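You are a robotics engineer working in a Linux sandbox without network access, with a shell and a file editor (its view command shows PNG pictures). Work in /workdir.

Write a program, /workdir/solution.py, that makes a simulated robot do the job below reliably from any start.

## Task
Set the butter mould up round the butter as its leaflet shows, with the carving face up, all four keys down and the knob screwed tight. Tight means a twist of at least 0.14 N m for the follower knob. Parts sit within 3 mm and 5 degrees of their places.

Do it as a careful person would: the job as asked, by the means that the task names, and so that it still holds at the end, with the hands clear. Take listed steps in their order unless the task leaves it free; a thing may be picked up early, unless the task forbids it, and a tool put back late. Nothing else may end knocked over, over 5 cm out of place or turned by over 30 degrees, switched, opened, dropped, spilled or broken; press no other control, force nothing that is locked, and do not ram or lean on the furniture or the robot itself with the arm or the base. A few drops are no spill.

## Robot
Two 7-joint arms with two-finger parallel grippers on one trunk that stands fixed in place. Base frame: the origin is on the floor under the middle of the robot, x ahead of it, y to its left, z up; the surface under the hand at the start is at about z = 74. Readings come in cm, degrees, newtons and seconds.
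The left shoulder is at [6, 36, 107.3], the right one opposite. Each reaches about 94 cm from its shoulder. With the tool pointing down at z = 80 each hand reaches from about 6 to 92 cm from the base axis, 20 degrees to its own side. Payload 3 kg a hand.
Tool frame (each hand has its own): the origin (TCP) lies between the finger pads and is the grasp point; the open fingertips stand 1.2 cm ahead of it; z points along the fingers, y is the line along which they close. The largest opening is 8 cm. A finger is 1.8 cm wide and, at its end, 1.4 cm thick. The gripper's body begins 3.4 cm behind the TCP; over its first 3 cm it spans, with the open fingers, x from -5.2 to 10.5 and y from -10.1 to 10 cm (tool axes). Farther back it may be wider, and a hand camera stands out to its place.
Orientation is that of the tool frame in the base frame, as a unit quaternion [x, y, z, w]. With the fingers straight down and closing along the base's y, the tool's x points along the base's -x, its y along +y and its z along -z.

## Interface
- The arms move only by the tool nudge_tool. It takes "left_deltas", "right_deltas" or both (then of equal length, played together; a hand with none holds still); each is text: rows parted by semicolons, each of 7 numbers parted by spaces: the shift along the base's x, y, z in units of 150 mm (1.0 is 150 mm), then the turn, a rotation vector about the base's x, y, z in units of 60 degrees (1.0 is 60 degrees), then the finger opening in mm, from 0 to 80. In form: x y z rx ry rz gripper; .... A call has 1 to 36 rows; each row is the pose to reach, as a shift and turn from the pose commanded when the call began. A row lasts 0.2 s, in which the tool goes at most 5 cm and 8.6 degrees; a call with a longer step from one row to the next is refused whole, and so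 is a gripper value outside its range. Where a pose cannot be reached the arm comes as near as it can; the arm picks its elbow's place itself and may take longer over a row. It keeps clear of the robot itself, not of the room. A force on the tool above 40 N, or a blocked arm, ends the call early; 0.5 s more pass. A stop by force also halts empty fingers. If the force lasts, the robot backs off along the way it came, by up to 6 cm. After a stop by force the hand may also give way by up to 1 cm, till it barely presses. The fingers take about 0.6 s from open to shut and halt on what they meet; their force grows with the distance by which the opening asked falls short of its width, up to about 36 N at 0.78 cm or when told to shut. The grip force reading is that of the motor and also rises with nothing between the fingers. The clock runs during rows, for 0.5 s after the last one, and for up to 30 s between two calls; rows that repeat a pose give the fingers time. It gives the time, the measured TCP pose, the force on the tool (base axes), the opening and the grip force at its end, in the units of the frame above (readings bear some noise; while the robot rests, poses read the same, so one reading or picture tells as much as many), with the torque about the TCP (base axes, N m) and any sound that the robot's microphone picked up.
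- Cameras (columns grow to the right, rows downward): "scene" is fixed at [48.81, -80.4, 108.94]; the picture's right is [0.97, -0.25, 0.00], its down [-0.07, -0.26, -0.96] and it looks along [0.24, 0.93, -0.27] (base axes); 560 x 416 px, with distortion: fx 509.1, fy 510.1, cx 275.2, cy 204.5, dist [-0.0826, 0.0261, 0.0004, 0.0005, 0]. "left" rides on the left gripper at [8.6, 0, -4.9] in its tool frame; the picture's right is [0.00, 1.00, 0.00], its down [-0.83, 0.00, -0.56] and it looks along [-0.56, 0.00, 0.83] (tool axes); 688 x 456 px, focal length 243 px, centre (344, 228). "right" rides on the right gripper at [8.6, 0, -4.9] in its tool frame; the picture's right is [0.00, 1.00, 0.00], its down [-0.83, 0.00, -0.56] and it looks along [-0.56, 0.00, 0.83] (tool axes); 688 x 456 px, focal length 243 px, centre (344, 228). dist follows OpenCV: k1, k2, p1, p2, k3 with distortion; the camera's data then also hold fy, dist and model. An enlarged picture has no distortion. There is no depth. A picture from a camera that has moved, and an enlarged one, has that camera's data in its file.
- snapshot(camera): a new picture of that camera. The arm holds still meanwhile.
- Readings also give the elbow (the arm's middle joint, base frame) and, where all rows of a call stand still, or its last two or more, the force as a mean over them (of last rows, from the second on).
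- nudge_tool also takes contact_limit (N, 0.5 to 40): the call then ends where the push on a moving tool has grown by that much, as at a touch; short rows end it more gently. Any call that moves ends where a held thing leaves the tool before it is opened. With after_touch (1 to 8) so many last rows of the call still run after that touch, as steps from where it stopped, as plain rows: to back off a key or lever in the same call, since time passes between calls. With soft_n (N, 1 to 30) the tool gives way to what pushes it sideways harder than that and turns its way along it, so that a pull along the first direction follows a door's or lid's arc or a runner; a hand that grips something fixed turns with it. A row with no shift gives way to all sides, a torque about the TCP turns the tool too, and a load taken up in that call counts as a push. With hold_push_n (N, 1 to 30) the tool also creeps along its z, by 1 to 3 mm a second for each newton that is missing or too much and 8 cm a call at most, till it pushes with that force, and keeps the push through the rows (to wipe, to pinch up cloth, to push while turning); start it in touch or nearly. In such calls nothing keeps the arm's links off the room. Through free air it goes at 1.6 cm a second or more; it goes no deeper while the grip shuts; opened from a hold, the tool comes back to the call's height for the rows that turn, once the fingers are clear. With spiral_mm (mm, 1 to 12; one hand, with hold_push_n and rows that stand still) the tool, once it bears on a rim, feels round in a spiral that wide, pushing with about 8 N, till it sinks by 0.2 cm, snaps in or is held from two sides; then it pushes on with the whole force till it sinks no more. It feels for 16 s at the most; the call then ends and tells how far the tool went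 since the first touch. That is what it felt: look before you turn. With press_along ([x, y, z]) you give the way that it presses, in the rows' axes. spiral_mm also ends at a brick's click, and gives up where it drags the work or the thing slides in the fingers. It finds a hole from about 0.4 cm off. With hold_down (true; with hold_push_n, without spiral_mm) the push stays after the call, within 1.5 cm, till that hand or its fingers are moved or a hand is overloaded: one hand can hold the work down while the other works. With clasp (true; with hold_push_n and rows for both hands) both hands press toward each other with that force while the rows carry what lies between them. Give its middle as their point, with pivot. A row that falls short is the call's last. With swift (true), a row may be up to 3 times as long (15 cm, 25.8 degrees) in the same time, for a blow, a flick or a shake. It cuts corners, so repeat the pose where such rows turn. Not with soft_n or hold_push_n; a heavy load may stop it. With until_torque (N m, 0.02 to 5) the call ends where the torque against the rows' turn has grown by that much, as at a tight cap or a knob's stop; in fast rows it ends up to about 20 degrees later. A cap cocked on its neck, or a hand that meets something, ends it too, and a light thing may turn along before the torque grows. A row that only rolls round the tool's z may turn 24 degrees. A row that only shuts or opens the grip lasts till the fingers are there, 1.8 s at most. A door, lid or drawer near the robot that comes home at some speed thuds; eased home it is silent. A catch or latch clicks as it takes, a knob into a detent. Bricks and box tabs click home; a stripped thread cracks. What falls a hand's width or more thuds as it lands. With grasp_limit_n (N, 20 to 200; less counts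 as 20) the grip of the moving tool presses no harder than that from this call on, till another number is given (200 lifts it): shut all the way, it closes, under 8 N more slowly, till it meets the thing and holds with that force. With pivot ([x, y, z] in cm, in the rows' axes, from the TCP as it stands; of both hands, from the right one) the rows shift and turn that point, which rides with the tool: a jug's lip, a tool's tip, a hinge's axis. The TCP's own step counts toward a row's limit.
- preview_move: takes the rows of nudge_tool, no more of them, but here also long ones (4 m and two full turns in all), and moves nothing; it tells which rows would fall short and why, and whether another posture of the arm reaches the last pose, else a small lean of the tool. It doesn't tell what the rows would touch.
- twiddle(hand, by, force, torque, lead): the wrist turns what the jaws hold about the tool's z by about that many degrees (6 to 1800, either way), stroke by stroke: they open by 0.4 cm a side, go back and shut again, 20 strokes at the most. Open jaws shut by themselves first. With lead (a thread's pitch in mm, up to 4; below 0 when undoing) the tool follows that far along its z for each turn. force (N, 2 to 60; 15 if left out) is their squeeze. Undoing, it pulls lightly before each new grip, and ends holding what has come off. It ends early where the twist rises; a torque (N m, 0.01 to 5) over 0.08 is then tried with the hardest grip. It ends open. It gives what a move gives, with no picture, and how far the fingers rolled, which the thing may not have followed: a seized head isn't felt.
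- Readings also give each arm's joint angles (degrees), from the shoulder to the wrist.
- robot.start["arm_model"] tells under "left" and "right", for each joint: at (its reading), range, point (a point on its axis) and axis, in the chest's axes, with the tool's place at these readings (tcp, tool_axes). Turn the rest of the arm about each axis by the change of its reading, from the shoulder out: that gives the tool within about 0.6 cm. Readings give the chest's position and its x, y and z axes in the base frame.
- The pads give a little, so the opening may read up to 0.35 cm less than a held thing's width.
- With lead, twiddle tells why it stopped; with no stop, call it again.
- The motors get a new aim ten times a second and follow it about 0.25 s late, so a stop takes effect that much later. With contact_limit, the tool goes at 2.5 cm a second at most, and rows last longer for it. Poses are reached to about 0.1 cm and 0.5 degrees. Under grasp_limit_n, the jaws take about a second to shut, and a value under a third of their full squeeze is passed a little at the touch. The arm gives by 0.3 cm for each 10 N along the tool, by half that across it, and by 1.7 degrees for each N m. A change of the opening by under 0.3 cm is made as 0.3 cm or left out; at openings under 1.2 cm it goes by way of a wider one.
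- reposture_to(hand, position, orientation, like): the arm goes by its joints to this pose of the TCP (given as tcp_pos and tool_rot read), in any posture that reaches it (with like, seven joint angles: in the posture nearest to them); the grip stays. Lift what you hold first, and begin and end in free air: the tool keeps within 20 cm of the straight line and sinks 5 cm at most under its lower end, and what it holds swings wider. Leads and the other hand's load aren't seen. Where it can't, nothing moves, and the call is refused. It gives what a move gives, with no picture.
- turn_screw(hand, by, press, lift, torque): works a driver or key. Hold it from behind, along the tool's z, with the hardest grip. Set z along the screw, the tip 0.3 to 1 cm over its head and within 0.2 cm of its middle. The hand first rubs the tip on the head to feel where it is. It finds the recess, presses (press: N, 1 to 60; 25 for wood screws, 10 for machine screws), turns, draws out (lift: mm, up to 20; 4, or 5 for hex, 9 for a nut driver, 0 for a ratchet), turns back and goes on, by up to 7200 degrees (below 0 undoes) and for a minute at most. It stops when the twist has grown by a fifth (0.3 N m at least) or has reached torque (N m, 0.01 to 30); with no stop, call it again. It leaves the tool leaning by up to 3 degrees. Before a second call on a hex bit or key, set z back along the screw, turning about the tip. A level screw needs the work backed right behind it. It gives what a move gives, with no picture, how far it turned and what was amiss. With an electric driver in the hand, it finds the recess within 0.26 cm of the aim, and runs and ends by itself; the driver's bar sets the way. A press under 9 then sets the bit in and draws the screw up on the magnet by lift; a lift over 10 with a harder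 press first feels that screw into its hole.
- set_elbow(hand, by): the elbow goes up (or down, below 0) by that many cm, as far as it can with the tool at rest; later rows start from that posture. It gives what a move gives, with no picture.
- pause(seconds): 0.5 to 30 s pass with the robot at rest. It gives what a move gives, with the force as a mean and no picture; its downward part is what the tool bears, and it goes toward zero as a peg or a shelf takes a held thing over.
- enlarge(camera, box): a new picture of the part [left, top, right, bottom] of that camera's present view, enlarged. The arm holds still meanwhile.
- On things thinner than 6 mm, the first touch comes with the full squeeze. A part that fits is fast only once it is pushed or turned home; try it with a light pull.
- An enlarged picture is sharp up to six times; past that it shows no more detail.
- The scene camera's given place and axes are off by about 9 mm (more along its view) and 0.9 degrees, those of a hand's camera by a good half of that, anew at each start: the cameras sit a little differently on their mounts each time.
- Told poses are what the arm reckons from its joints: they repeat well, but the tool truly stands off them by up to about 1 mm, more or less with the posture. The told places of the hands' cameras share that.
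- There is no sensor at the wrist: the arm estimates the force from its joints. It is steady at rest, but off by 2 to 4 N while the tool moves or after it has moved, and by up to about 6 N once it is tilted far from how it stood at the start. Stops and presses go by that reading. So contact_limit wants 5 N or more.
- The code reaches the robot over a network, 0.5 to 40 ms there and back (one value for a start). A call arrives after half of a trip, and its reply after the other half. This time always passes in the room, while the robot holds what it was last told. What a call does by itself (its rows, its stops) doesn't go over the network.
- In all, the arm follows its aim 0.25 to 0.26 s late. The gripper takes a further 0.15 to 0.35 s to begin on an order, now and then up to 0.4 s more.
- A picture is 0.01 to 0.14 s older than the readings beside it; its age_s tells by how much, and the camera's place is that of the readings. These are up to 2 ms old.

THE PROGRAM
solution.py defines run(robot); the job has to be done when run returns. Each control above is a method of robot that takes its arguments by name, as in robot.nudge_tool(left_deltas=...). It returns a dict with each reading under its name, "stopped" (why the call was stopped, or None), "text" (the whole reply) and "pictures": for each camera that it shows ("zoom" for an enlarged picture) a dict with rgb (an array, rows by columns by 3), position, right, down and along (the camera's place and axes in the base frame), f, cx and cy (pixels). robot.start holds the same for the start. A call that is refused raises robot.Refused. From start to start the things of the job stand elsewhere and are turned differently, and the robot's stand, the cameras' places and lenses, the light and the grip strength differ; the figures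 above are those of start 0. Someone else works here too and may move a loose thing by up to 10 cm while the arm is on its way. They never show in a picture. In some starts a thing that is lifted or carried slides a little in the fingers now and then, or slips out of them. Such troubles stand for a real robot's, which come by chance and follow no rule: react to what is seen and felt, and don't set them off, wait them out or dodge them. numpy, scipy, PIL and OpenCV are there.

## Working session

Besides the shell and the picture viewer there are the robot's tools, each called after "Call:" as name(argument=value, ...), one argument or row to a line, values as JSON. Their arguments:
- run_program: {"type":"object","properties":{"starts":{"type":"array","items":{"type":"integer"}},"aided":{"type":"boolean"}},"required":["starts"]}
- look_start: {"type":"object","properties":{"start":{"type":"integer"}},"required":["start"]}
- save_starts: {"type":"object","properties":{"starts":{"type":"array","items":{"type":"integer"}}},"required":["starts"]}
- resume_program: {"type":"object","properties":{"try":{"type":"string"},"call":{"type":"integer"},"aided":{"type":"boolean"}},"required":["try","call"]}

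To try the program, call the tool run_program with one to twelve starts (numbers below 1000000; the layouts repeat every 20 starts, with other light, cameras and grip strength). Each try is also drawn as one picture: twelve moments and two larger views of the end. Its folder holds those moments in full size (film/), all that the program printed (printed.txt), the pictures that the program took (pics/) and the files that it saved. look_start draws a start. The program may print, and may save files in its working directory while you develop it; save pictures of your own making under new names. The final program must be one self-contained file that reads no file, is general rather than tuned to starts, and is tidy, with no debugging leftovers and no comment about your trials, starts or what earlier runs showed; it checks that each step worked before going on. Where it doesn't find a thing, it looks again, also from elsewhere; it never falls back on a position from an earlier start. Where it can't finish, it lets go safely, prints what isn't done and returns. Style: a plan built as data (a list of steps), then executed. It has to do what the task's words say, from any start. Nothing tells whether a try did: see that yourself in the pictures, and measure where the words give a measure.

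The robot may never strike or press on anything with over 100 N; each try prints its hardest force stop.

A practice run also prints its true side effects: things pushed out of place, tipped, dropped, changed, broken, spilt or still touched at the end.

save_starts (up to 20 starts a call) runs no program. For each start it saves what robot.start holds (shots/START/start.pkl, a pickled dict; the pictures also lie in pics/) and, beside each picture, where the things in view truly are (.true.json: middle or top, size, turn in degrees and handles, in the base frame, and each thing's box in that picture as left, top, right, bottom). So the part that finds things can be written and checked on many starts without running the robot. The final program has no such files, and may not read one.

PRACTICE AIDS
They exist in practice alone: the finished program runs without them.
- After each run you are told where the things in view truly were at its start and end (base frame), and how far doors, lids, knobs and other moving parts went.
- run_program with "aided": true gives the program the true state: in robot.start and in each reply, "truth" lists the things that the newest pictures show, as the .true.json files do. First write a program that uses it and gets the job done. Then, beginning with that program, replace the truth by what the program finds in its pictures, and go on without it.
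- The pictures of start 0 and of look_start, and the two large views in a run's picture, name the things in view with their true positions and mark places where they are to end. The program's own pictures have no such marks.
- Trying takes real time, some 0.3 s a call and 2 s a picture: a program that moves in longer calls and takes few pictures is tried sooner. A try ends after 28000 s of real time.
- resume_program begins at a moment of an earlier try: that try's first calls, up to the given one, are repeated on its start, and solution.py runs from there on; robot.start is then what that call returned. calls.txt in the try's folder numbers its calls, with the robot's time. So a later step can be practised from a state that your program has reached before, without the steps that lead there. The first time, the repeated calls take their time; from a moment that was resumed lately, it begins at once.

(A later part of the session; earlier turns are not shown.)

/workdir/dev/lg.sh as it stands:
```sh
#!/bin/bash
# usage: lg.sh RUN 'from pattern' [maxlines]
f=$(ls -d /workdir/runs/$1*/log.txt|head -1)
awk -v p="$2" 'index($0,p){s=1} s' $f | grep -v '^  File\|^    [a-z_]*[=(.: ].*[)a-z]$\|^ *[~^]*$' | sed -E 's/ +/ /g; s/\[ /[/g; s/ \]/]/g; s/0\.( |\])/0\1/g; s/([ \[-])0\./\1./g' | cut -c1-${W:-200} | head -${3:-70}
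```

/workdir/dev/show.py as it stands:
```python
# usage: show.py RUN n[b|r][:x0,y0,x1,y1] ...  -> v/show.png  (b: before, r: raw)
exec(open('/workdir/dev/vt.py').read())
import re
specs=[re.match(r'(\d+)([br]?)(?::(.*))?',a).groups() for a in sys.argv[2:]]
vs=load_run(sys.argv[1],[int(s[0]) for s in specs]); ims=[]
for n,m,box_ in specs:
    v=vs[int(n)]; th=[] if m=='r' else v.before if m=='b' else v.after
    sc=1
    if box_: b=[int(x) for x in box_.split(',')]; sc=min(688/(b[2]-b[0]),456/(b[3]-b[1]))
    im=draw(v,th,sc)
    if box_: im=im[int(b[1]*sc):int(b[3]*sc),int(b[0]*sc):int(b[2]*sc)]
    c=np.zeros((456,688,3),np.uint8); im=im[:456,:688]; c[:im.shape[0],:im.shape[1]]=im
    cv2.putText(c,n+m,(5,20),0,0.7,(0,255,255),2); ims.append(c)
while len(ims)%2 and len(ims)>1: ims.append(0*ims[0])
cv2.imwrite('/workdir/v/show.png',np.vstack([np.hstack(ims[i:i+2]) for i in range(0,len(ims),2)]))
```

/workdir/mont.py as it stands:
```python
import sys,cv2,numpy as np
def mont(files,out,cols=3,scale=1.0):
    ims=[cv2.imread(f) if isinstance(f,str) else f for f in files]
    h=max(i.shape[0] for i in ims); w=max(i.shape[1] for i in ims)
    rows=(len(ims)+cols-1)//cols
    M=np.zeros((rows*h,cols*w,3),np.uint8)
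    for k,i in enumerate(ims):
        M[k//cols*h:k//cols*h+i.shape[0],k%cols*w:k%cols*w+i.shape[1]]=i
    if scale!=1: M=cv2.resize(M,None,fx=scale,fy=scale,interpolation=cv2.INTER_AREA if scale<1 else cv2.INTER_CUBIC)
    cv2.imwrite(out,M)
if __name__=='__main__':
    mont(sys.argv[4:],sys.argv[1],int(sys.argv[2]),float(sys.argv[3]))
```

```bash
cd /workdir && cat src/g_job.py
```

```text
# ---------------------------------------------------------------- the job

# The stations through which each part goes home, as shifts from its place; y counts outward.
STATIONS = {"end": [(0, 0, 4.0), (0, 0, 1.5), (0, 0, -0.12)],
            "plate": [(0, 0, 9.0), (0, 0, 7.2), (0, 0, 0.8), (0, 0, -0.08)],
            "butter": [(0, 0, 7.5), (0, 0, 1.0), (0, 0, 0)],
            "side": [(0, 4.8, 8.0), (0, 4.8, 1.0), (0, 4.2, 0.08), (0, -0.1, 0.08)],
            "key": [(0, 0, 6.0), (0, 0, 3.3), (0, 0, -0.15)],
            "follower": [(0, 0, 4.0), (0, 0, 1.8), (0, 0, -0.05)],
            "knob": [(0, 0, 3.3), (0, 0, 1.4), (0, 0, 0.2)]}
REACH = 78.5
BUTTER_GRIP_N = 5.0
KNOB_TORQUE_NM = 0.22


class Job(Bench):
    def __init__(self, robot):
        super().__init__(robot)
        self.robot, self.fitted, self.done = robot, {}, set()

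    @property
    def sole(self):
        return self.all("sole")[0]

    def target(self, kind, number):
        place = PLACES[kind][number]
        stations = [np.multiply(shift, (1, np.sign(place[1, 3]), 1)) for shift in STATIONS[kind]]
        base = {"knob": ("follower", 0), "key": ("end", number // 2)}.get(kind)
        if base:
            return Target(self.fitted[base], inv(PLACES[base[0]][base[1]]) @ place, stations)
        return Target(self.sole, place, stations)

    # ------------------------------------------------ the sole

    def overreach(self, T):
        """How far the farthest place on a sole at T lies beyond easy reach of the hand that serves it."""
        left, right = self.hands
        spots = [(left, p) for p in apply(T, np.r_[corners(7.9, 4.9, 0), corners(0, 8.5, 0)])] + [(right, T[:3, 3])]
        return max(size((p - hand.shoulder)[:2]) for hand, p in spots) - REACH

    def free_slide(self, obstacles):
        """The shortest slide of the sole into reach that keeps it off the obstacles, or None."""
        sole, options = self.sole, []
        room = min(0.6, clearance(bodies([sole]), obstacles) - 0.1)
        for direction in circle(1, 0, 72):
            slides = [d * direction for d in np.arange(1.0, 32.0)]
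            ends = [i for i, slide in enumerate(slides) if self.overreach(shifted(sole.T, slide)) < -0.7]
            if ends:
                gaps = [clearance([(sole.shape, shifted(sole.T, slide))], obstacles, 4.0) for slide in slides[ends[0]::-2]]
                if min(gaps) > room:
                    options.append((ends[0] - 2 * gaps[0], slides[ends[0]]))
        return min(options, key=lambda option: option[0])[1] if options else None

    def bring_sole_near(self):
        """Slides the sole over the table, with two fingertips in its recess, until all its places are in reach."""
        sole = self.sole
        for _ in range(4):
            if self.overreach(sole.T) < 0.5:
                return
            slide = self.free_slide(bodies(self.besides(sole)))
            if slide is None:
                slide = self.free_slide(bodies([t for t in self.besides(sole) if t.kind in FITTINGS]))
            if slide is None:
                raise Trouble("the sole is out of reach and hemmed in")
            way = slide @ sole.T[:3, :3]
            by_wall = way / max(abs(way[0]) / 4.3, abs(way[1]) / 1.9)
            presses = [(hand, pose(by_wall + 3.75 * Z, rot(Z, yaw) @ DOWN @ rot(Y, pitch)))
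                       for pitch in (0, -15, 15, -30, 30) for yaw in (90, -90)
                       for hand in sorted(self.hands, key=lambda h: size(sole.p - h.shoulder))]
            hand, press = next(((h, P) for h, P in presses if h.reaches(sole.T @ P) and h.reaches(shifted(sole.T @ P, slide))), (None, None))
            if hand is None:
                raise Trouble("the sole is out of reach")
            hand.opening = 5.0
            self.travel(hand, shifted(sole.T @ press, 10 * Z))
            if self.confirm(self.view(hand), sole):
                hand.feel(shifted(sole.T @ press, 1.5 * Z), shifted(sole.T @ press, -0.1 * Z))
                hand.follow(hand.way(hand.aim, shifted(hand.aim, slide + 0.6 * unit(slide)), 0.5), hold_push_n=13)
                hand.aim = hand.tool
                sole.move_to(shifted(sole.T, (hand.tool - sole.T @ press)[:3, 3] * [1, 1, 0] - 0.5 * unit(slide)))
                hand.go(shifted(hand.aim, 14 * Z))
                if settle([self.view(hand)], sole, self.things) > SURE:
                    continue
            self.relocate(sole)
        raise Trouble("the sole does not slide into reach")

    # ------------------------------------------------ picking up

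    def choose_pick(self, part, target):
        obstacles = bodies(self.besides(part))
        if part.kind == "knob":
            level = square_to(np.cross(Z, part.T[:3, 2]) + 0.05 * part.T[:3, 0], part.T[:3, 2])
            part.T = pose(part.p, np.c_[level, np.cross(part.T[:3, 2], level), part.T[:3, 2]])
        fitting, others = list(grasps(part.kind, True)), list(grasps(part.kind, False))
        options = [picks(self.hands, part, obstacles, fitting, lambda hand, grasp: target.turned_for(hand, part, grasp, obstacles)),
                   picks(self.hands, part, obstacles, others, lambda hand, grasp: handover(hand, grasp, self.other(hand), part, target, obstacles)),
                   picks(self.hands, part, obstacles, fitting + others, lambda hand, grasp: True)]
        if tilt_of(part.T) < 30 and part.kind in ("plate", "butter", "follower"):
            del options[1]
        return next(itertools.chain(*options), (None, None))

    def draw_nearer(self, part):
        """Hooks the fingertips behind a part that is hard to reach and slides it in; returns whether that could be tried."""
        for hand, opening, tools in hooks(self.hands, part, self.besides(part)):
            hand.opening = opening
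            self.travel(hand, backed(tools[0], APPROACH + 2))
            if hand.reach_in(tools[0]):
                hand.feel(*tools[1:], pace=0.3)
                part.T = shifted(part.T, (hand.tool - tools[0])[:3, 3] * [1, 1, 0.5])
                hand.feel(shifted(hand.aim, 0.8 * unit((tools[0] - tools[-1])[:3, 3] * [1, 1, 0])))
            hand.feel(backed(hand.aim, APPROACH))
            return True
        return False

    def come_over(self, part, target):
        """Brings a hand to just short of the part, looking at it on the way; returns the hand and its grasp."""
        views = [] if self.carrier(part) else self.examine(part) or self.relocate(part)
        for _ in range(6):
            hand, grasp = self.choose_pick(part, target)
            if (not grasp or part.kind == "butter" and abs(grasp.roll) > 4) and not self.carrier(part) and self.draw_nearer(part):
                views = self.examine(part) or self.relocate(part)
                continue
            if not grasp:
                raise Trouble(f"the {part.kind} lies where no hand can take it")
            hand.opening = grasp.opening
            self.travel(hand, shifted(backed(grasp.tool(part.T), APPROACH), 7 * Z))
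            if self.confirm(self.view(hand, part), part, views):
                if hand.feel(backed(grasp.tool(part.T), APPROACH)):
                    raise Trouble(f"something is in the way to the {part.kind}")
                if self.confirm(self.view(hand, part), part, views):
                    if hand.reaches(grasp.tool(part.T), -0.3) and opening_for(grasp, part.T, part, bodies(self.besides(part))):
                        return hand, grasp
                    continue
            views = self.relocate(part)
        raise Trouble(f"no grasp on the {part.kind} holds up")

    def close_on(self, hand, part, grasp):
        """Goes in, shuts the fingers and checks that the part is between them."""
        tool = grasp.tool(part.T)
        if not hand.reach_in(backed(tool, 2.5), tool):
            raise Trouble(f"the fingers met something at the {part.kind}")
        if part.kind == "butter":
            hand.grip_gently(grasp.span, BUTTER_GRIP_N)
        else:
            hand.grip(0)
        if not grasp.width - 0.45 < hand.gap < max(grasp.width, grasp.span) + 0.25:
            raise Trouble(f"the fingers missed the {part.kind}")
        self.loosen(part)
        hand.held, hand.hold, hand.width = part, inv(hand.tool) @ part.T, grasp.width

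    def pick(self, part, target):
        hand, grasp = self.come_over(part, target)
        self.close_on(hand, part, grasp)
        drawn_out = shifted(hand.aim, target.way_out(part))
        if hand.feel(drawn_out, shifted(drawn_out, 2.0 * Z), limit=18):
            raise Trouble(f"the {part.kind} does not come free")
        hand.go(shifted(hand.aim, 6.0 * Z), pace=2.0)
        self.measure_hold(hand, self.view(hand, part), [inv(grasp.T), hand.hold])
        return hand

    def measure_hold(self, hand, view, guesses=()):
        """Sees how the part lies in the fingers, which it may have slid in or left."""
        if hand.has_lost_hold:
            raise Trouble(f"the {hand.held.kind} has slipped out")
        part, others, tool, results = Thing(hand.held.kind, hand.held.T), self.besides(hand.held), hand.tool, []
        if part.kind == "butter" and hand.width > 5:
            part.shape = SQUEEZED_BUTTER
        if part.shape.weights[view.edge_points(part, others)].sum() < 25:
            return
        guesses = list(guesses) or [hand.hold]
        slid = [pose((x, 0, z), rot(Y, pitch)) @ guesses[0]
                for pitch in (0, -15, 15, -30, 30) for x, z in ((0, 0.6), (-0.8, 0), (0.8, 0))]
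        for holds, tolerances in ((guesses, FINE), (slid, COARSE[1:])):
            for hold in holds:
                part.T = tool @ hold
                prior = Prior(part.T, (0.4, 0.15, 0.4), (8.0 if part.kind == "butter" else 1.5, 6.0, 2.0), tool[:3, :3])
                results.append((share_found(fit([view], {part: prior}, others, tolerances)[part]), part.T))
            share, T = max(results, key=lambda result: result[0])
            if share > 0.6:
                break
        if share < 0.35:
            raise Trouble(f"the {part.kind} cannot be made out in the fingers")
        hand.held.T, hand.hold = T, inv(tool) @ T

    def pass_on(self, giver, target):
        """Hands the part over, so that the other hand holds it as it has to be fitted; returns that hand, or None."""
        part, taker = giver.held, self.other(giver)
        given = Grasp(inv(giver.hold), giver.width, 0)
        plan = handover(giver, given, taker, part, target, bodies(self.besides(part)))
        if not plan:
            return None
        taken, meeting = plan
        self.travel(giver, meeting @ given.T)
        taker.opening = taken.opening
        self.cross(taker, backed(taken.tool(part.T), 10))
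        self.measure_hold(giver, self.view(giver, part))
        if taker.feel(backed(taken.tool(part.T), APPROACH)) or not self.confirm(self.view(taker, part), part):
            raise Trouble(f"the {part.kind} is not where the {taker.name} hand expects it")
        giver.hold = inv(giver.tool) @ part.T
        self.close_on(taker, part, taken)
        giver.held = None
        giver.grip(giver.width + 1.0)
        giver.feel(backed(giver.aim, 4.0))
        giver.go(backed(giver.aim, 10.0))
        self.park(giver)
        self.measure_hold(taker, self.view(taker, part), [inv(taken.T)])
        return taker

    def put_down(self, hand):
        """Lays the held part on a free spot of the table."""
        spot = spot_for(hand, hand.held, hand.hold, bodies(self.besides(hand.held)))
        if spot is None:
            raise Trouble(f"there is no room to lay the {hand.held.kind} down")
        tool = spot @ inv(hand.hold)
        self.travel(hand, shifted(tool, 1.5 * Z))
        hand.feel(shifted(tool, -0.3 * Z), limit=5, pace=0.15)
        self.let_go(hand)

    # ------------------------------------------------ fitting

    def measure(self, hand, target):
        """Sees the held part and its base in one picture, where enough of them shows."""
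        view = self.view(hand, hand.held) if hand.held.shape.radius < 4 else self.view(hand)
        self.measure_hold(hand, view)
        if sum(t.shape.weights[view.edge_points(t, self.things)].sum() for t in [self.sole] + self.sole.riders) > 100:
            if not self.confirm(view, self.sole):
                raise Trouble("the mould is not where it was")
            if target.base is not self.sole:
                fit([view], {target.base: seated(target.base)}, self.things)

    def advance(self, hand, target, here, there):
        """Takes the held part to the next station; where it lands on a rim it is drawn back and tried a little aside."""
        inward = unit(there - here)
        across = np.cross(X, inward)
        gently = dict(limit=6 if hand.held.kind in ("butter", "knob") else 9, pace=0.25 if there is target.stations[-1] else 0.5)
        for aside in (0 * X, 0 * X, 0.12 * across, -0.12 * across, 0.12 * X, -0.12 * X):
            hand.feel(*[target.pose(shift + aside) @ inv(hand.hold) for shift in (here, there)], **gently)
            self.measure(hand, target)
            reached = apply(inv(target.base.T), hand.held.p) - target.place[:3, 3]
            if min(there @ inward, 0) - reached @ inward < (0.16 if there is target.stations[-1] else 0.4):
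                return
            hand.feel(target.pose(here) @ inv(hand.hold), limit=15)
            self.measure(hand, target)
        raise Trouble(f"the {hand.held.kind} does not go home")

    def bring_in(self, hand, target):
        """Takes the held part through its stations, correcting at each."""
        self.travel(hand, target.pose(target.stations[0]) @ inv(hand.hold))
        self.measure(hand, target)
        stations = target.stations[:-1] if hand.held.kind == "knob" else target.stations
        for here, there in zip(stations, stations[1:]):
            try:
                self.advance(hand, target, here, there)
            except Trouble:
                if not hand.has_lost_hold:
                    hand.feel(target.pose(here) @ inv(hand.hold), limit=15)
                raise

    def screw_down(self, hand, target):
        """Sets the knob on the follower's stud and turns it until the twist has risen to that of a tight knob."""
        hand.feel(*[target.pose(shift) @ inv(hand.hold) for shift in target.stations[-2:]], limit=5, pace=0.12)
        hand.held, lean = None, lean_and_yaw(hand.aim)[0]
        on_head = apply(target.pose(), (0, 0, 3.45))
        for _ in range(12):
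            reply = self.robot.twiddle(hand=hand.name, by=450, force=20, torque=KNOB_TORQUE_NM, lead=1.3)
            stopped = hand.take_in(reply)["stopped"]
            hand.aim, hand.opening = hand.tool, hand.gap
            if stopped and "torque asked for" in stopped:
                return
            hand.feel(tool_at(on_head, lean_and_yaw(hand.aim)[1], lean))
        raise Trouble("the knob does not come tight")

    def let_go(self, hand):
        hand.held = None
        hand.grip(max(hand.opening, hand.width + 0.9))
        hand.feel(backed(hand.aim, 2.5))
        hand.go(shifted(hand.aim, 4.0 * Z))

    def misfit(self, views, part, target):
        """How far a part is seen to lie from its place; a turn, or edges that are missing, count as a distance."""
        goal = part.T = target.pose()
        support = fit(views, {part: Prior(goal, (0.3, 0.3, 0.005 if part.kind == "butter" else 0.3), 2.0)}, self.things)[part]
        middle = size(part.centre - apply(goal, part.shape.centre))
        return max(middle, 0.06 * size(step_between(goal, part.T)[3:]), 0.6 - 0.7 * share_found(support))

    def take(self, part, target):
        """Gets the part into a hand that can fit it; returns that hand and the target as it suits the hand."""
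        hand = next((hand for hand in self.hands if hand.held is part), None)
        for _ in range(5):
            hand = hand or self.pick(part, target)
            turned = target.turned_for(hand, part, Grasp(inv(hand.hold), hand.width, 0), bodies(self.besides(part)), -0.2)
            if turned and hand.hold[2, 2] < (-0.99 if part.kind == "knob" else -0.7):
                return hand, turned
            hand = self.pass_on(hand, target) or self.put_down(hand)
        raise Trouble(f"the {part.kind} cannot be brought to its place")

    def fit_part(self, kind, number):
        for hand in self.hands:
            if hand.held and hand.held.kind != kind:
                self.put_down(hand)
        part, target = self.next_part(kind), self.target(kind, number)
        for allowed in (0.17, 0.22, 0.27) if kind == "butter" else (0.27,):
            hand, turned = self.take(part, target)
            self.bring_in(hand, turned)
            if kind == "knob":
                self.screw_down(hand, turned)
            self.let_go(hand)
            views = [self.view(hand, part)]
            self.confirm(views[0], self.sole)
            if self.misfit(views, part, target) < allowed:
                break
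            views = self.look_over()
            if self.misfit(views, part, target) < allowed:
                break
        else:
            raise Trouble(f"the {kind} is not in its place")
        if kind in RACK_SLOTS:
            part.T = target.pose()
            fit(views, {part: seated(part)}, self.things)
        self.sole.riders.append(part)
        self.fitted[kind, number] = part

    def next_part(self, kind):
        """A part of that kind that is not fitted yet, a loose one first."""
        spare = [t for t in self.all(kind) if t not in self.fitted.values()]
        return min(spare, key=lambda t: self.carrier(t) is not None)

    # ------------------------------------------------ checking and recovering

    def look_over(self):
        return self.examine(self.sole) or self.relocate(self.sole)

    def inspect(self):
        """Looks the mould over; a part that is plainly off its place has to be fitted again."""
        views = self.look_over()
        for (kind, number), part in list(self.fitted.items()):
            before = part.T
            in_sight = sum(part.shape.weights[view.edge_points(part, self.things)].sum() for view in views) > 50
            if in_sight and self.misfit(views, part, Target(self.sole, PLACES[kind][number], [])) > 0.4:
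                del self.fitted[kind, number]
                self.done.discard(("fit_part", kind, number))
                self.loosen(part)
            else:
                part.T = before

    def withdraw(self, hand):
        """Brings a hand out of whatever it was at and up to its parking place."""
        if hand.held and hand.has_lost_hold:
            lost, hand.held = hand.held, None
            lost.T = resting(lost.shape, lost.T[:3, :3], np.r_[lost.centre[:2], TABLE])
        hand.aim = hand.tool
        if not hand.held and not hand.is_parked:
            hand.grip(max(hand.opening, min(hand.gap + 1.1, 8.0)) if hand.opening < hand.gap else hand.opening)
            hand.feel(backed(hand.aim, 3.0), limit=15)
        try:
            self.park(hand)
        except Trouble:
            hand.feel(shifted(hand.aim, 6.0 * Z), limit=15)
            hand.unwind()

    def recover(self):
        for hand in sorted(self.hands, key=lambda hand: hand.held is not None):
            self.withdraw(hand)
        if ("survey",) in self.done:
            self.inspect()
            if self.overreach(self.sole.T) > 0.5 and ("plate", 0) not in self.fitted:
                self.done.discard(("bring_sole_near",))

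    def stand_clear(self):
        """Lays down whatever is still held, and parks both hands."""
        for hand in self.hands:
            with contextlib.suppress(Trouble, self.robot.Refused):
                self.withdraw(hand)
        for hand in self.hands:
            with contextlib.suppress(Trouble, self.robot.Refused):
                if hand.held:
                    self.put_down(hand)
                    self.park(hand)
```

```bash
cd /workdir && W=170 dev/lg.sh 019_start41 'fit_part butter' 45; cat dev/vt.py
```

```text
 > fit_part butter 0 call 102 t 194.7
 examine [v36,v37] butter@[88.42 -29.63 76.7]/90/t14 but 165/172 true[-.12 .13 0] 
 choose_pick butter@[88.42 -29.63 76.7]/90/t14 [right,G(p[0 0 3.25] z[0 0 -1.] y[0 1. 0] w5.4 r24 o8.0)] J[71.05 1.25 50.72 -84.8] 
 > draw_nearer butter@[88.42 -29.63 76.7]/90/t14 call 106 t 201.6
 examine [v38,v39] butter@[80.11 -29.65 77.42]/90/t0 but 153/171 true[-.11 .05 -.02] 
 choose_pick butter@[80.11 -29.65 77.42]/90/t0 [right,G(p[0 0 2.3] z[0 0 -1.] y[0 1. 0] w5.4 r0 o7.800000000000001)] J[66.27 .32 49.63 -84.62] 
 confirm v40 True butter@[80.12 -29.65 77.42]/90/t0 step[.01 0 -0 0 .02 0] but 227/257 true[-.12 .05 -.02] 
 confirm v41 True butter@[80.12 -29.65 77.43]/90/t0 step[0 .01 .02 .1 -.06 .03] but 230/256 true[-.12 .05 -.03] 
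 grip right 5.28 gap 5.28 N 1.3 
 grip right 5.63 gap 5.60 N .1 
 grip right 5.00 gap 4.69 N 23.9 
 !! fit_part the fingers missed the butter
 > recover call 124 t 241.8
 * right [80.09 -29.68 77.66] F [-.9, -1.5, 1.6] gap 4.97 .0 ['stopped in row 1 (right hand): the held thing left the tool']
 grip right 5.00 gap 4.97 N .0 
 > inspect call 127 t 247.2
 examine [v42,v43] sole@[60.43 -5.44 75.42]/97/t0 sol 271/365 end 303/416 end 317/394 pla 437/490 true[-.13 .04 -.02] (4s)
 misfit [v42,v43] .09 [.04 .04 .03 .2 -.05 -.03] end 301/416 true[-.11 .05 -.05] 
 misfit [v42,v43] .05 [.04 .02 .01 .04 -.06 -.08] end 315/394 true[-.12 .07 -.03] 
 misfit [v42,v43] .03 [.03 .02 -0 -.02 -.27 .16] pla 440/490 true[-.16 .01 .03] 
 > fit_part butter 0 call 131 t 253.7
 examine [v44,v45] butter@[79.81 -29.66 77.41]/90/t0 but 112/172 true[.19 .06 -.01] 
 choose_pick butter@[79.81 -29.66 77.41]/90/t0 [right,G(p[0 0 2.3] z[0 0 -1.] y[0 1. 0] w5.4 r0 o7.800000000000001)] J[65.8 .29 48.09 -84.62] 
 confirm v46 False butter@[79.81 -29.66 77.41]/90/t0 step[.01 .03 .02 .41 .3 .08] but 45/85 true[.19 .06 -.01] 
 > relocate butter@[79.81 -29.66 77.41]/90/t0 call 137 t 267.9
 best_in butter .82 butter@[79.97 -29.7 77.39]/90/t3 
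 examine [v48,v49] butter@[79.82 -29.64 77.38]/90/t0 but 111/172 true[.18 .04 .02] 
 choose_pick butter@[79.82 -29.64 77.38]/90/t0 [right,G(p[0 0 2.3] z[0 0 -1.] y[0 1. 0] w5.4 r0 o7.800000000000001)] J[65.95 .29 48.84 -85.24] 
 confirm v50 False butter@[79.82 -29.64 77.38]/90/t0 step[.03 .05 .02 .09 -.52 -.09] but 47/85 true[.18 .04 .02] 
 > relocate butter@[79.82 -29.64 77.38]/90/t0 call 145 t 278.9
 best_in butter .84 butter@[79.93 -29.66 77.39]/90/t3 
 examine [v52,v53] butter@[79.82 -29.64 77.4]/90/t0 but 110/172 true[.18 .04 -0] 
 choose_pick butter@[79.82 -29.64 77.4]/90/t0 [right,G(p[0 0 2.3] z[0 0 -1.] y[0 1. 0] w5.4 r0 o7.800000000000001)] J[65.92 .09 48.67 -84.72] 
 confirm v54 True butter@[79.82 -29.64 77.39]/90/t0 step[-0 0 -.01 .15 -.11 .06] but 157/257 true[.18 .04 .01] 
 confirm v55 False butter@[79.82 -29.64 77.39]/90/t0 step[.1 .35 -.42 3.52 1.2 1.43] but 43/75 true[.18 .04 .01] 
 > relocate butter@[79.82 -29.64 77.39]/90/t0 call 155 t 293.8
 best_in butter .81 butter@[79.96 -29.66 77.37]/90/t3 
 examine [v57,v58] butter@[79.8 -29.65 77.41]/90/t0 but 111/172 true[.2 .05 -.01] 
 choose_pick butter@[79.8 -29.65 77.41]/90/t0 [right,G(p[0 0 2.3] z[0 0 -1.] y[0 1. 0] w5.4 r0 o7.800000000000001)] J[65.87 .12 48.52 -84.75] 
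 confirm v59 True butter@[79.81 -29.65 77.39]/90/t0 step[.01 .01 -.01 .12 -.05 .04] but 156/257 true[.19 .05 .01] 
 confirm v60 False butter@[79.81 -29.65 77.39]/90/t0 step[.14 .33 -.38 3.58 1.24 1.48] but 40/74 true[.19 .05 .01] 
 > relocate butter@[79.81 -29.65 77.39]/90/t0 call 165 t 308.3
 best_in butter .82 butter@[80 -29.6 77.32]/90/t5 
 examine [v62,v63] butter@[79.81 -29.67 77.41]/90/t0 but 110/172 true[.19 .07 -.01] 
 choose_pick butter@[79.81 -29.67 77.41]/90/t0 [right,G(p[0 0 2.3] z[0 0 -1.] y[0 1. 0] w5.4 r0 o7.800000000000001)] J[65.85 .15 48.37 -84.73] 
import sys,pickle,time,glob
sys.path.insert(0,'/workdir')
for f in sorted(glob.glob('/workdir/src/[a-g]_*.py')): exec(compile(open(f).read(),f,'exec'))
from mont import mont
np.set_printoptions(precision=3,suppress=True,linewidth=170)
KIND={'mould sole':'sole','mould end':'end','mould side':'side','mould key':'key','carved print plate':'plate','butter block':'butter','mould follower':'follower','follower knob':'knob','mould rack':'rack','mould parts board':'board','mould leaflet':'leaflet'}
TR=pickle.load(open('/workdir/truths.pkl','rb'))
def true_things(lst):
    out=[]
    for t in lst:
        if t['name'] in KIND:
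            c=t['centre']; out.append(Thing(KIND[t['name']],flat(c[0],c[1],c[2]-t['size'][2]/2,t['yaw'])))
            out[-1].tilt=t['tilt']
    return out
def draw(v,things,scale=1,others=(),gain=1.0):
    im=cv2.resize(np.clip(255*(v.rgb[...,::-1]/255.)**(1/gain),0,255).astype(np.uint8),None,fx=scale,fy=scale,interpolation=cv2.INTER_CUBIC)
    for t in things:
        i=v.edge_points(t,list(things)+list(others))
        for p in v.project(apply(t.T,t.shape.points[i])):
            q=(p+0.5)*scale-0.5
            cv2.circle(im,(int(q[0]*16),int(q[1]*16)),14,(0,255,0),-1,cv2.LINE_AA,4)
    return im
def load_views(path,mounts):
    out=[]
    for l in pickle.load(open(path,'rb')):
        h=l['cam']
        if h=='scene': continue
        v=View(l['pic'],mounts[h],fingers(pose(*l['poses'][h]),l['gaps'][h])); v.tag=l['tag']; v.hand=h; v.log=l; out.append(v)
    return out

def start_views(s):
    d=pickle.load(open(f'/workdir/shots/{s}/start.pkl','rb'))
    return [View(d['pictures'][h],Mount(),fingers(pose(d[h+'_tcp_pos'],Rotation.from_quat(d[h+'_tool_rot']).as_matrix()),8)) for h in('left','right')]

def load_log(path,mounts=None):
    mounts=mounts or {'left':Mount(),'right':Mount()}
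    out=[]
    for l in pickle.load(open(path,'rb')):
        T=l['told']; pic=dict(right=T[:3,0],down=T[:3,1],along=T[:3,2],position=T[:3,3],f=l['f'],cx=l['middle'][0]+0.5,cy=l['middle'][1]+0.5,rgb=l['rgb'])
        v=View(pic,mounts[l['hand']],fingers(l['tool'],l['gap'])+gripper(l['otool'],l['ogap'])); v.tag=l['tag']; v.hand=l['hand']; v.log=l; out.append(v)
    return out

def load_run(run,which=None):
    """views of a dev run: v.before / v.after are lists of Things"""
    path=glob.glob('/workdir/runs/%s*/log.pkl'%run)[0]; out={}
    with open(path,'rb') as f:
        while True:
            try: l=pickle.load(f)
            except EOFError: break
            if which is not None and l['tag'] not in which: continue
            T=l['told']; m=Mount(); m.error=l['mount']; m.known=bool(np.any(m.error))
            pic=dict(right=T[:3,0],down=T[:3,1],along=T[:3,2],position=T[:3,3],f=l['f'],cx=l['middle'][0]+0.5,cy=l['middle'][1]+0.5,rgb=cv2.imdecode(l['rgb'],1))
            v=View(pic,m,fingers(l['tool'],l['gap'])+gripper(l['otool'],l['ogap'])); v.log=l; v.n=l['tag']
            v.before=[Thing(k,T) for k,T in l['before']]; v.after=[Thing(k,T) for k,T in l['after']]; out[l['tag']]=v
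    return out

class Fake:
    def __init__(s,n=0): s.start=pickle.load(open(f'/workdir/shots/{n}/start.pkl','rb'))
def job_from(things,n=0):
    j=Job(Fake(n)); j.things=things; return j
```

```bash
cd /workdir && for f in runs/*/log.txt; do echo "$f: $(grep -E 'grip (left|right) [45]\.[0-9]+ gap' $f | sed -E 's/ *grip (left|right) //; s/ gap /\//; s/ N /\//' | tr '\n' ';' | cut -c1-260)"; done | grep '/.*;'
```

```text
runs/013_start3/log.txt: 5.25/5.22/4.4 ;4.95/5.08/8.1 ;
runs/014_start13/log.txt: 5.28/5.32/2.0 ;5.63/5.62/0.1 ;5.05/5.17/5.7 ;
runs/016_start13/log.txt: 4.50/4.50/0.1 ;
runs/017_start13/log.txt: 4.50/4.54/0.0 ;
runs/018_start21/log.txt: 5.81/5.80/0.1 ;5.51/5.54/2.1 ;5.86/5.86/0.1 ;5.29/5.42/4.7 ;5.29/5.25/0.0 ;
runs/018_start22/log.txt: 5.75/5.79/0.0 ;5.45/5.32/3.3 ;5.80/5.83/0.0 ;5.31/5.28/3.5 ;5.66/5.70/0.1 ;5.20/5.28/3.7 ;5.55/5.59/0.0 ;5.10/5.24/4.9 ;5.10/5.08/0.1 ;
runs/018_start27/log.txt: 5.28/5.35/1.2 ;5.63/5.64/0.0 ;4.99/5.15/5.0 ;5.31/5.31/0.0 ;
runs/019_start41/log.txt: 5.28/5.28/1.3 ;5.63/5.60/0.1 ;5.00/4.69/23.9 ;5.00/4.97/0.0 ;
runs/019_start42/log.txt: 5.28/5.25/0.3 ;4.98/5.10/4.7 ;
runs/019_start52/log.txt: 5.28/5.30/0.2 ;4.98/5.13/4.5 ;
runs/019_start54/log.txt: 5.28/5.23/3.1 ;5.63/5.62/0.0 ;5.13/5.18/4.2 ;5.26/5.26/0.0 ;
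```

```bash
cd /workdir && for r in 013_start3 014_start13 018_start21 018_start22 018_start27 019_start41 019_start42 019_start52 019_start54; do echo "$r: $(grep -E 'grip (left|right) 0\.00 gap' runs/$r/log.txt | sed -E 's/ *grip (l|r)[a-z]* 0.00/\1/; s/ gap /:/; s/ N /\//' | head -5| tr '\n' ';')"; done; ls runs/019_start41 runs/019_start41/film | head -30; grep -n -i "grip\|5[0-9]\.[0-9]*;*$" runs/019_start41/calls.txt | head -5; sed -n 118,128p runs/019_start41/calls.txt | cut -c1-250
```

```text
013_start3: l:1.79/29.3 ;l:1.77/29.6 ;r:5.80/28.7 ;l:1.36/29.0 ;l:1.36/29.0 ;
014_start13: l:1.77/40.0 ;l:1.77/40.0 ;r:5.78/40.1 ;r:5.78/39.7 ;r:5.78/40.3 ;
018_start21: l:1.76/34.1 ;l:1.76/33.7 ;r:5.78/33.8 ;
018_start22: l:1.76/36.3 ;l:1.76/36.8 ;r:5.79/36.4 ;
018_start27: l:1.78/25.2 ;l:1.78/25.0 ;r:5.78/25.4 ;l:1.39/25.2 ;l:1.52/24.9 ;
019_start41: l:1.78/40.9 ;l:1.78/41.8 ;r:5.77/40.8 ;
019_start42: l:1.79/22.3 ;l:1.79/22.4 ;r:5.80/21.5 ;l:1.38/22.9 ;l:1.38/21.7 ;
019_start52: l:1.77/20.2 ;l:1.77/19.4 ;r:5.78/19.6 ;l:1.39/19.9 ;l:1.50/19.8 ;
019_start54: l:1.78/26.1 ;l:1.78/25.9 ;r:5.81/25.6 ;l:1.39/25.9 ;l:1.51/25.9 ;
runs/019_start41:
calls.txt
film
film.png
log.pkl
log.txt
pics
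printed.txt
solution.py

runs/019_start41/film:
00_0s.png
01_39s.png
02_96s.png
03_118s.png
04_152s.png
05_191s.png
06_244s.png
07_312s.png
08_389s.png
09_459s.png
10_571s.png
11_695s.png
118 231.3 s enlarge
119 235.8 s nudge_tool
120 235.8 s snapshot
121 238.5 s nudge_tool
122 239.7 s nudge_tool
123 240.9 s nudge_tool
124 241.8 s nudge_tool
125 242.1 s nudge_tool
126 243.8 s nudge_tool
127 247.2 s nudge_tool
128 250.3 s nudge_tool
```

```bash
cd /workdir && export OMP_NUM_THREADS=1 && python3 dev/show.py 019_start41 41r 44r 45r 46r
```

```text
(no output)
```

View /workdir/v/show.png

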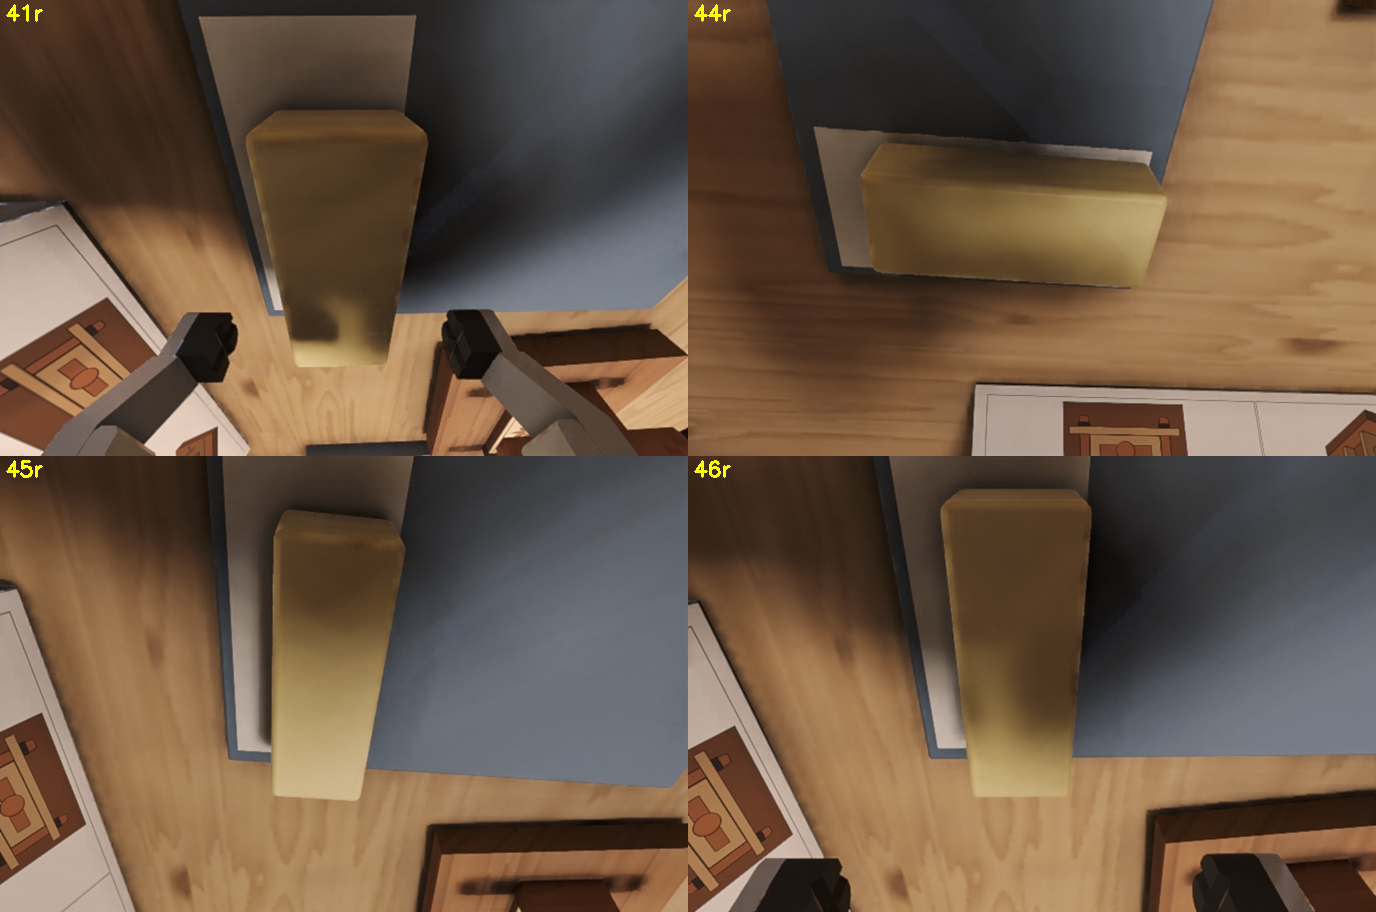

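```bash
cd /workdir && cat > solution.py <<'E'
def run(robot):
    f=open('log.txt','w')
    def g(o,n=1):
        r=robot.nudge_tool(right_deltas="; ".join(["0 0 0 0 0 0 %.2f"%(o*10)]*n))
        return r['right_finger_gap'],r['right_grip_force'],r['t'],r['stopped']
    for o in (5.3,5.25,5.2,5.15,5.1,5.05,5.0,4.95):
        line=[]
        for k in range(5):
            t0=g(5.65 if k<3 else 6.5)[2]
            a=g(o); b=g(o,5)
            line.append('%.2f/%.1f(%.1f)>%.2f/%.1f'%(a[0],a[1],a[2]-t0,b[0],b[1]))
            if b[1]>12: break
        print(o,' '.join(line),file=f,flush=True)
        if b[1]>12: break
    print('after',g(6.5),g(5.0),g(4.7),file=f)
E
```

```text
(no output)
```

Call:
resume_program(
  try="019_start41",
  call=121,
)

```text
start 41: the program ran to its end; ended at 389 s after 123 calls; force stops 0; side effects: bm butter broken; bm butter is still touched; picture: runs/020_start41/film.png
truly, at the start (base frame, cm): mould sole middle [65.7, -5.8, 75.4], turned 96.0 degrees; mould end middle [64.9, 32.1, 78.5], turned -87.0 degrees; mould side middle [77.3, 23.6, 78.0], turned -87.0 degrees; mould end middle [65.2, 26.1, 78.5], turned -87.0 degrees; mould side middle [82.8, 23.9, 78.0], turned -87.0 degrees; mould key middle [71.0, 19.8, 77.2], turned -87.0 degrees; mould key middle [71.2, 13.8, 77.2], turned -87.0 degrees; mould key middle [66.0, 19.6, 77.2], turned -87.0 degrees; mould key middle [66.2, 13.6, 77.2], turned -87.0 degrees; carved print plate middle [71.0, -31.0, 75.8], turned -90.0 degrees; butter block middle [88.3, -29.5, 76.7], turned -90.0 degrees; mould follower middle [56.7, -34.7, 76.8], turned 110.0 degrees; follower knob middle [51.4, 16.8, 75.8], turned 152.0 degrees; mould parts board middle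 [71.0, -31.0, 74.6], turned -90.0 degrees; mould rack middle [70.8, 23.3, 74.9], turned -87.0 degrees; striped shirt middle [72.2, 49.6, 77.0], its own corners (two of the hem, then the upper outer ends) [[73.3, 46.4, 74.9], [74.0, 49.0, 74.1], [80.8, 55.4, 74.1], [62.2, 46.9, 74.2]], the middle of its top edge [70.5, 53.9, 74.2], 21% lying open
truly, at the end (base frame, cm): mould sole middle [60.3, -5.4, 75.4], turned 97.0 degrees; mould end middle [59.4, 2.5, 79.5], turned 97.0 degrees; mould side middle [77.3, 23.6, 78.0], turned -87.0 degrees; mould end middle [61.3, -13.2, 79.5], turned -83.0 degrees; mould side middle [82.8, 23.9, 78.0], turned -87.0 degrees; mould key middle [71.0, 19.8, 77.2], turned -87.0 degrees; mould key middle [71.2, 13.8, 77.2], turned -87.0 degrees; mould key middle [66.0, 19.6, 77.2], turned -87.0 degrees; mould key middle [66.2, 13.6, 77.2], turned -87.0 degrees; carved print plate middle [60.3, -5.4, 77.1], turned -83.0 degrees; butter block middle [80.0, -29.6, 77.4], turned -90.0 degrees; mould follower middle [56.7, -34.7, 76.8], turned 110.0 degrees; follower knob middle [51.4, 16.8, 75.8], turned 152.0 degrees; mould parts board middle [71.0, -31.0, 74.6], turned -90.0 degrees; mould leaflet middle [104.3, -10.1, 87.3], turned -89.0 degrees; striped shirt middle [72.2, 49.6, 77.0], its own corners (two of the hem, then the upper outer ends) [[73.3, 46.4, 74.9], [74.0, 49.0, 74.1], [80.8, 55.4, 74.1], [62.2, 46.9, 74.2]], the middle of its top edge [70.5, 53.9, 74.2], 21% lying open
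```

```bash
cd /workdir && cat runs/020_start41/log.txt
```

```text
5.3 5.28/1.3(1.2)>5.28/2.3 4.69/13.7(1.2)>5.28/0.1 5.28/0.1(1.2)>5.28/0.1 5.28/0.0(1.0)>5.28/0.0 5.28/0.1(1.1)>5.28/0.1
5.25 5.28/0.0(1.0)>5.28/0.1 5.28/0.1(1.1)>5.28/0.0 5.28/0.1(1.1)>5.28/0.1 5.28/0.0(1.1)>5.28/0.1 5.28/0.0(1.1)>5.28/0.1
5.2 5.18/0.1(1.1)>5.18/0.1 5.18/0.1(0.9)>5.18/0.1 5.18/0.1(1.1)>5.18/0.1 5.18/0.1(0.9)>5.18/0.1 5.18/0.0(1.1)>5.18/0.0
5.15 5.18/0.0(0.9)>5.18/0.1 5.18/0.0(0.9)>5.18/0.1 5.18/0.1(0.9)>5.18/0.1 5.18/0.0(1.1)>5.18/0.0 5.18/0.1(1.1)>5.18/0.0
5.1 5.08/0.5(0.9)>5.08/0.5 5.08/0.1(1.1)>5.08/0.0 5.08/0.0(1.1)>5.08/0.1 5.08/0.1(1.1)>5.08/0.1 5.08/0.0(0.9)>5.08/0.0
5.05 5.08/0.0(1.1)>5.08/0.0 5.08/0.1(0.9)>5.08/0.1 5.08/0.0(1.0)>5.08/0.1 5.08/0.0(1.1)>5.08/0.1 5.08/0.2(1.1)>5.08/0.1
5.0 5.00/1.0(0.9)>5.00/1.4 5.00/0.1(1.7)>5.00/0.2 5.00/0.0(1.1)>5.00/0.0 5.00/0.1(1.1)>5.00/0.1 5.00/0.0(1.1)>5.00/0.1
4.95 5.00/0.0(1.2)>5.00/0.1 5.00/0.1(1.1)>5.00/0.1 5.00/0.1(0.9)>5.00/0.1 5.00/0.1(1.1)>5.00/0.1 5.00/0.1(1.1)>5.00/0.0
after (6.47, 0.2, 386.8, None) (5.0, 0.1, 387.7, None) (4.72, 2.0, 388.9, None)
```

```bash
cd /workdir && cat > solution.py <<'E'
def run(robot):
    f=open('log.txt','w')
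    def g(o,n=1):
        r=robot.nudge_tool(right_deltas="; ".join(["0 0 0 0 0 0 %.2f"%(o*10)]*n))
        g.r=r
        return r['right_finger_gap'],r['right_grip_force'],r['t'],r['stopped']
    w=5.4; trig=0
    for wide,under,n in ((2.4,0.3,12),(2.4,0.12,8),(1.0,0.3,10),(0.4,0.3,10),(0.25,0.3,10),(0.25,0.12,10),(0.25,0.4,10),(2.4,0.4,10)):
        line=[]
        for k in range(n):
            o=g(w+wide); a=g(w-under)
            line.append('%s%.2f/%.1f(%.1f)'%('*' if o[3] else '',a[0],a[1],a[2]-o[2]))
            if a[1]>10:
                b=robot.pause(seconds=1); line.append('pause %.2f/%.1f'%(b['right_finger_gap'],b['right_grip_force'])); trig+=1
                w=b['right_finger_gap']+0.05
        print('w %.2f'%w,wide,under,' '.join(line),file=f,flush=True)
        if trig>5: break
E
```

```text
(no output)
```

Call:
resume_program(
  try="019_start41",
  call=121,
)

```text
start 41: the program ran to its end; ended at 415 s after 161 calls; force stops 0; side effects: bm butter broken; picture: runs/021_start41/film.png
truly, at the start (base frame, cm): mould sole middle [65.7, -5.8, 75.4], turned 96.0 degrees; mould end middle [64.9, 32.1, 78.5], turned -87.0 degrees; mould side middle [77.3, 23.6, 78.0], turned -87.0 degrees; mould end middle [65.2, 26.1, 78.5], turned -87.0 degrees; mould side middle [82.8, 23.9, 78.0], turned -87.0 degrees; mould key middle [71.0, 19.8, 77.2], turned -87.0 degrees; mould key middle [71.2, 13.8, 77.2], turned -87.0 degrees; mould key middle [66.0, 19.6, 77.2], turned -87.0 degrees; mould key middle [66.2, 13.6, 77.2], turned -87.0 degrees; carved print plate middle [71.0, -31.0, 75.8], turned -90.0 degrees; butter block middle [88.3, -29.5, 76.7], turned -90.0 degrees; mould follower middle [56.7, -34.7, 76.8],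 turned 110.0 degrees; follower knob middle [51.4, 16.8, 75.8], turned 152.0 degrees; mould parts board middle [71.0, -31.0, 74.6], turned -90.0 degrees; mould rack middle [70.8, 23.3, 74.9], turned -87.0 degrees; striped shirt middle [72.2, 49.6, 77.0], its own corners (two of the hem, then the upper outer ends) [[73.3, 46.4, 74.9], [74.0, 49.0, 74.1], [80.8, 55.4, 74.1], [62.2, 46.9, 74.2]], the middle of its top edge [70.5, 53.9, 74.2], 21% lying open
truly, at the end (base frame, cm): mould sole middle [60.3, -5.4, 75.4], turned 97.0 degrees; mould end middle [59.4, 2.5, 79.5], turned 97.0 degrees; mould side middle [77.3, 23.6, 78.0], turned -87.0 degrees; mould end middle [61.3, -13.2, 79.5], turned -83.0 degrees; mould side middle [82.8, 23.9, 78.0], turned -87.0 degrees; mould key middle [71.0, 19.8, 77.2], turned -87.0 degrees; mould key middle [71.2, 13.8, 77.2], turned -87.0 degrees; mould key middle [66.0, 19.6, 77.2], turned -87.0 degrees; mould key middle [66.2, 13.6, 77.2], turned -87.0 degrees; carved print plate middle [60.3, -5.4, 77.1], turned -83.0 degrees; butter block middle [80.0, -29.5, 77.4], turned -90.0 degrees; mould follower middle [56.7, -34.7, 76.8], turned 110.0 degrees; follower knob middle [51.4, 16.8, 75.8], turned 152.0 degrees; mould parts board middle [71.0, -31.0, 74.6], turned -90.0 degrees; mould leaflet middle [104.3, -10.1, 87.3], turned -89.0 degrees; striped shirt middle [72.2, 49.6, 77.0], its own corners (two of the hem, then the upper outer ends) [[73.3, 46.4, 74.9], [74.0, 49.0, 74.1], [80.8, 55.4, 74.1], [62.2, 46.9, 74.2]], the middle of its top edge [70.5, 53.9, 74.2], 21% lying open
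```

```bash
cd /workdir && cat runs/021_start41/log.txt
```

```text
w 5.13 2.4 0.3 5.18/4.5(1.2) 5.18/4.4(1.1) 5.18/3.7(1.3) 5.14/5.9(1.1) 5.14/6.0(1.3) 5.14/6.3(1.1) 5.14/5.1(1.1) 4.51/15.7(1.3) pause 5.08/0.1 4.72/3.9(1.3) 4.83/1.4(1.2) 4.83/0.0(1.8) 4.83/0.1(1.1)
w 5.13 2.4 0.12 5.00/0.1(1.2) 5.00/0.0(0.9) 5.00/0.1(1.1) 5.00/0.1(1.2) 5.00/0.0(1.1) 5.00/0.0(1.1) 5.00/0.1(1.2) 5.00/0.1(1.1)
w 5.13 1.0 0.3 4.83/0.0(1.1) 4.83/0.0(1.2) 4.83/0.0(1.1) 4.83/0.0(1.1) 4.83/0.1(1.1) 4.83/0.1(1.1) 4.83/0.1(1.1) 4.83/0.1(1.1) 4.83/0.1(0.9) 4.83/0.1(1.1)
w 5.13 0.4 0.3 4.83/0.1(1.2) 4.83/0.1(1.1) 4.83/0.0(0.9) 4.83/0.0(1.1) 4.83/0.1(1.1) 4.83/0.2(0.9) 4.83/0.1(1.1) 4.83/0.1(0.9) 4.83/0.1(0.9) 4.83/0.1(1.1)
w 5.13 0.25 0.3 4.83/0.0(1.1) 4.83/0.2(0.9) 4.83/0.0(0.9) 4.83/0.0(0.9) 4.83/0.0(0.9) 4.83/0.1(1.1) 4.83/0.0(1.1) 4.83/0.0(0.9) 4.83/0.0(1.1) 4.83/0.1(1.4)
w 5.13 0.25 0.12 5.00/0.0(1.1) 5.00/0.0(1.1) 5.00/0.1(0.9) 5.00/0.2(1.1) 5.00/0.0(1.1) 5.00/0.1(1.1) 5.00/0.1(1.1) 5.00/0.0(0.9) 5.00/0.2(1.1) 5.00/0.1(0.9)
w 5.13 0.25 0.4 4.72/0.1(0.9) 4.72/0.1(1.1) 4.72/0.1(1.3) 4.72/0.1(0.9) 4.72/0.0(1.2) 4.72/0.1(0.9) 4.72/0.1(1.1) 4.72/0.0(1.1) 4.72/0.0(0.9) 4.72/0.1(0.9)
w 5.13 2.4 0.4 4.72/0.0(1.1) 4.72/0.0(1.1) 4.72/0.1(1.1) 4.72/0.1(1.1) 4.72/0.3(1.1) 4.72/0.1(1.1) 4.72/0.0(1.1) 4.72/0.1(1.2) 4.72/0.1(1.1) 4.72/0.0(1.3)
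```

```bash
cd /workdir && cat > solution.py <<'E'
import time
def run(robot):
    f=open('log.txt','w')
    def g(o,n=1):
        return robot.nudge_tool(right_deltas="; ".join(["0 0 0 0 0 0 %.2f"%(o*10)]*n))
    p=robot.preview_move(right_deltas="0 0 0.01 0 0 0 78")
    print(list(p.keys())[:30],p['text'][:200],file=f)
    quick='right_finger_gap' in p
    def sample():
        return robot.preview_move(right_deltas="0 0 0.01 0 0 0 78") if quick else robot.snapshot(camera='right')
    for k in range(14):
        t0=g(8)['t']
        r=robot.nudge_tool(right_deltas="0 0 %f 0 0 0 51"%(0.008*(-1)**k))
        line=[]
        for i in range(14):
            line.append('%.2f:%.2f/%.1f'%(r['t']-t0,r['right_finger_gap'],r['right_grip_force']))
            time.sleep(0.03); r=sample()
            if k==0 and i==0: print(list(r.keys()),file=f)
            if 'right_finger_gap' not in r: return
        print(' '.join(line),file=f,flush=True)
        if r['right_grip_force']<0.5 and r['right_finger_gap']<5.2 or r['right_grip_force']>10: break
E
```

```text
(no output)
```

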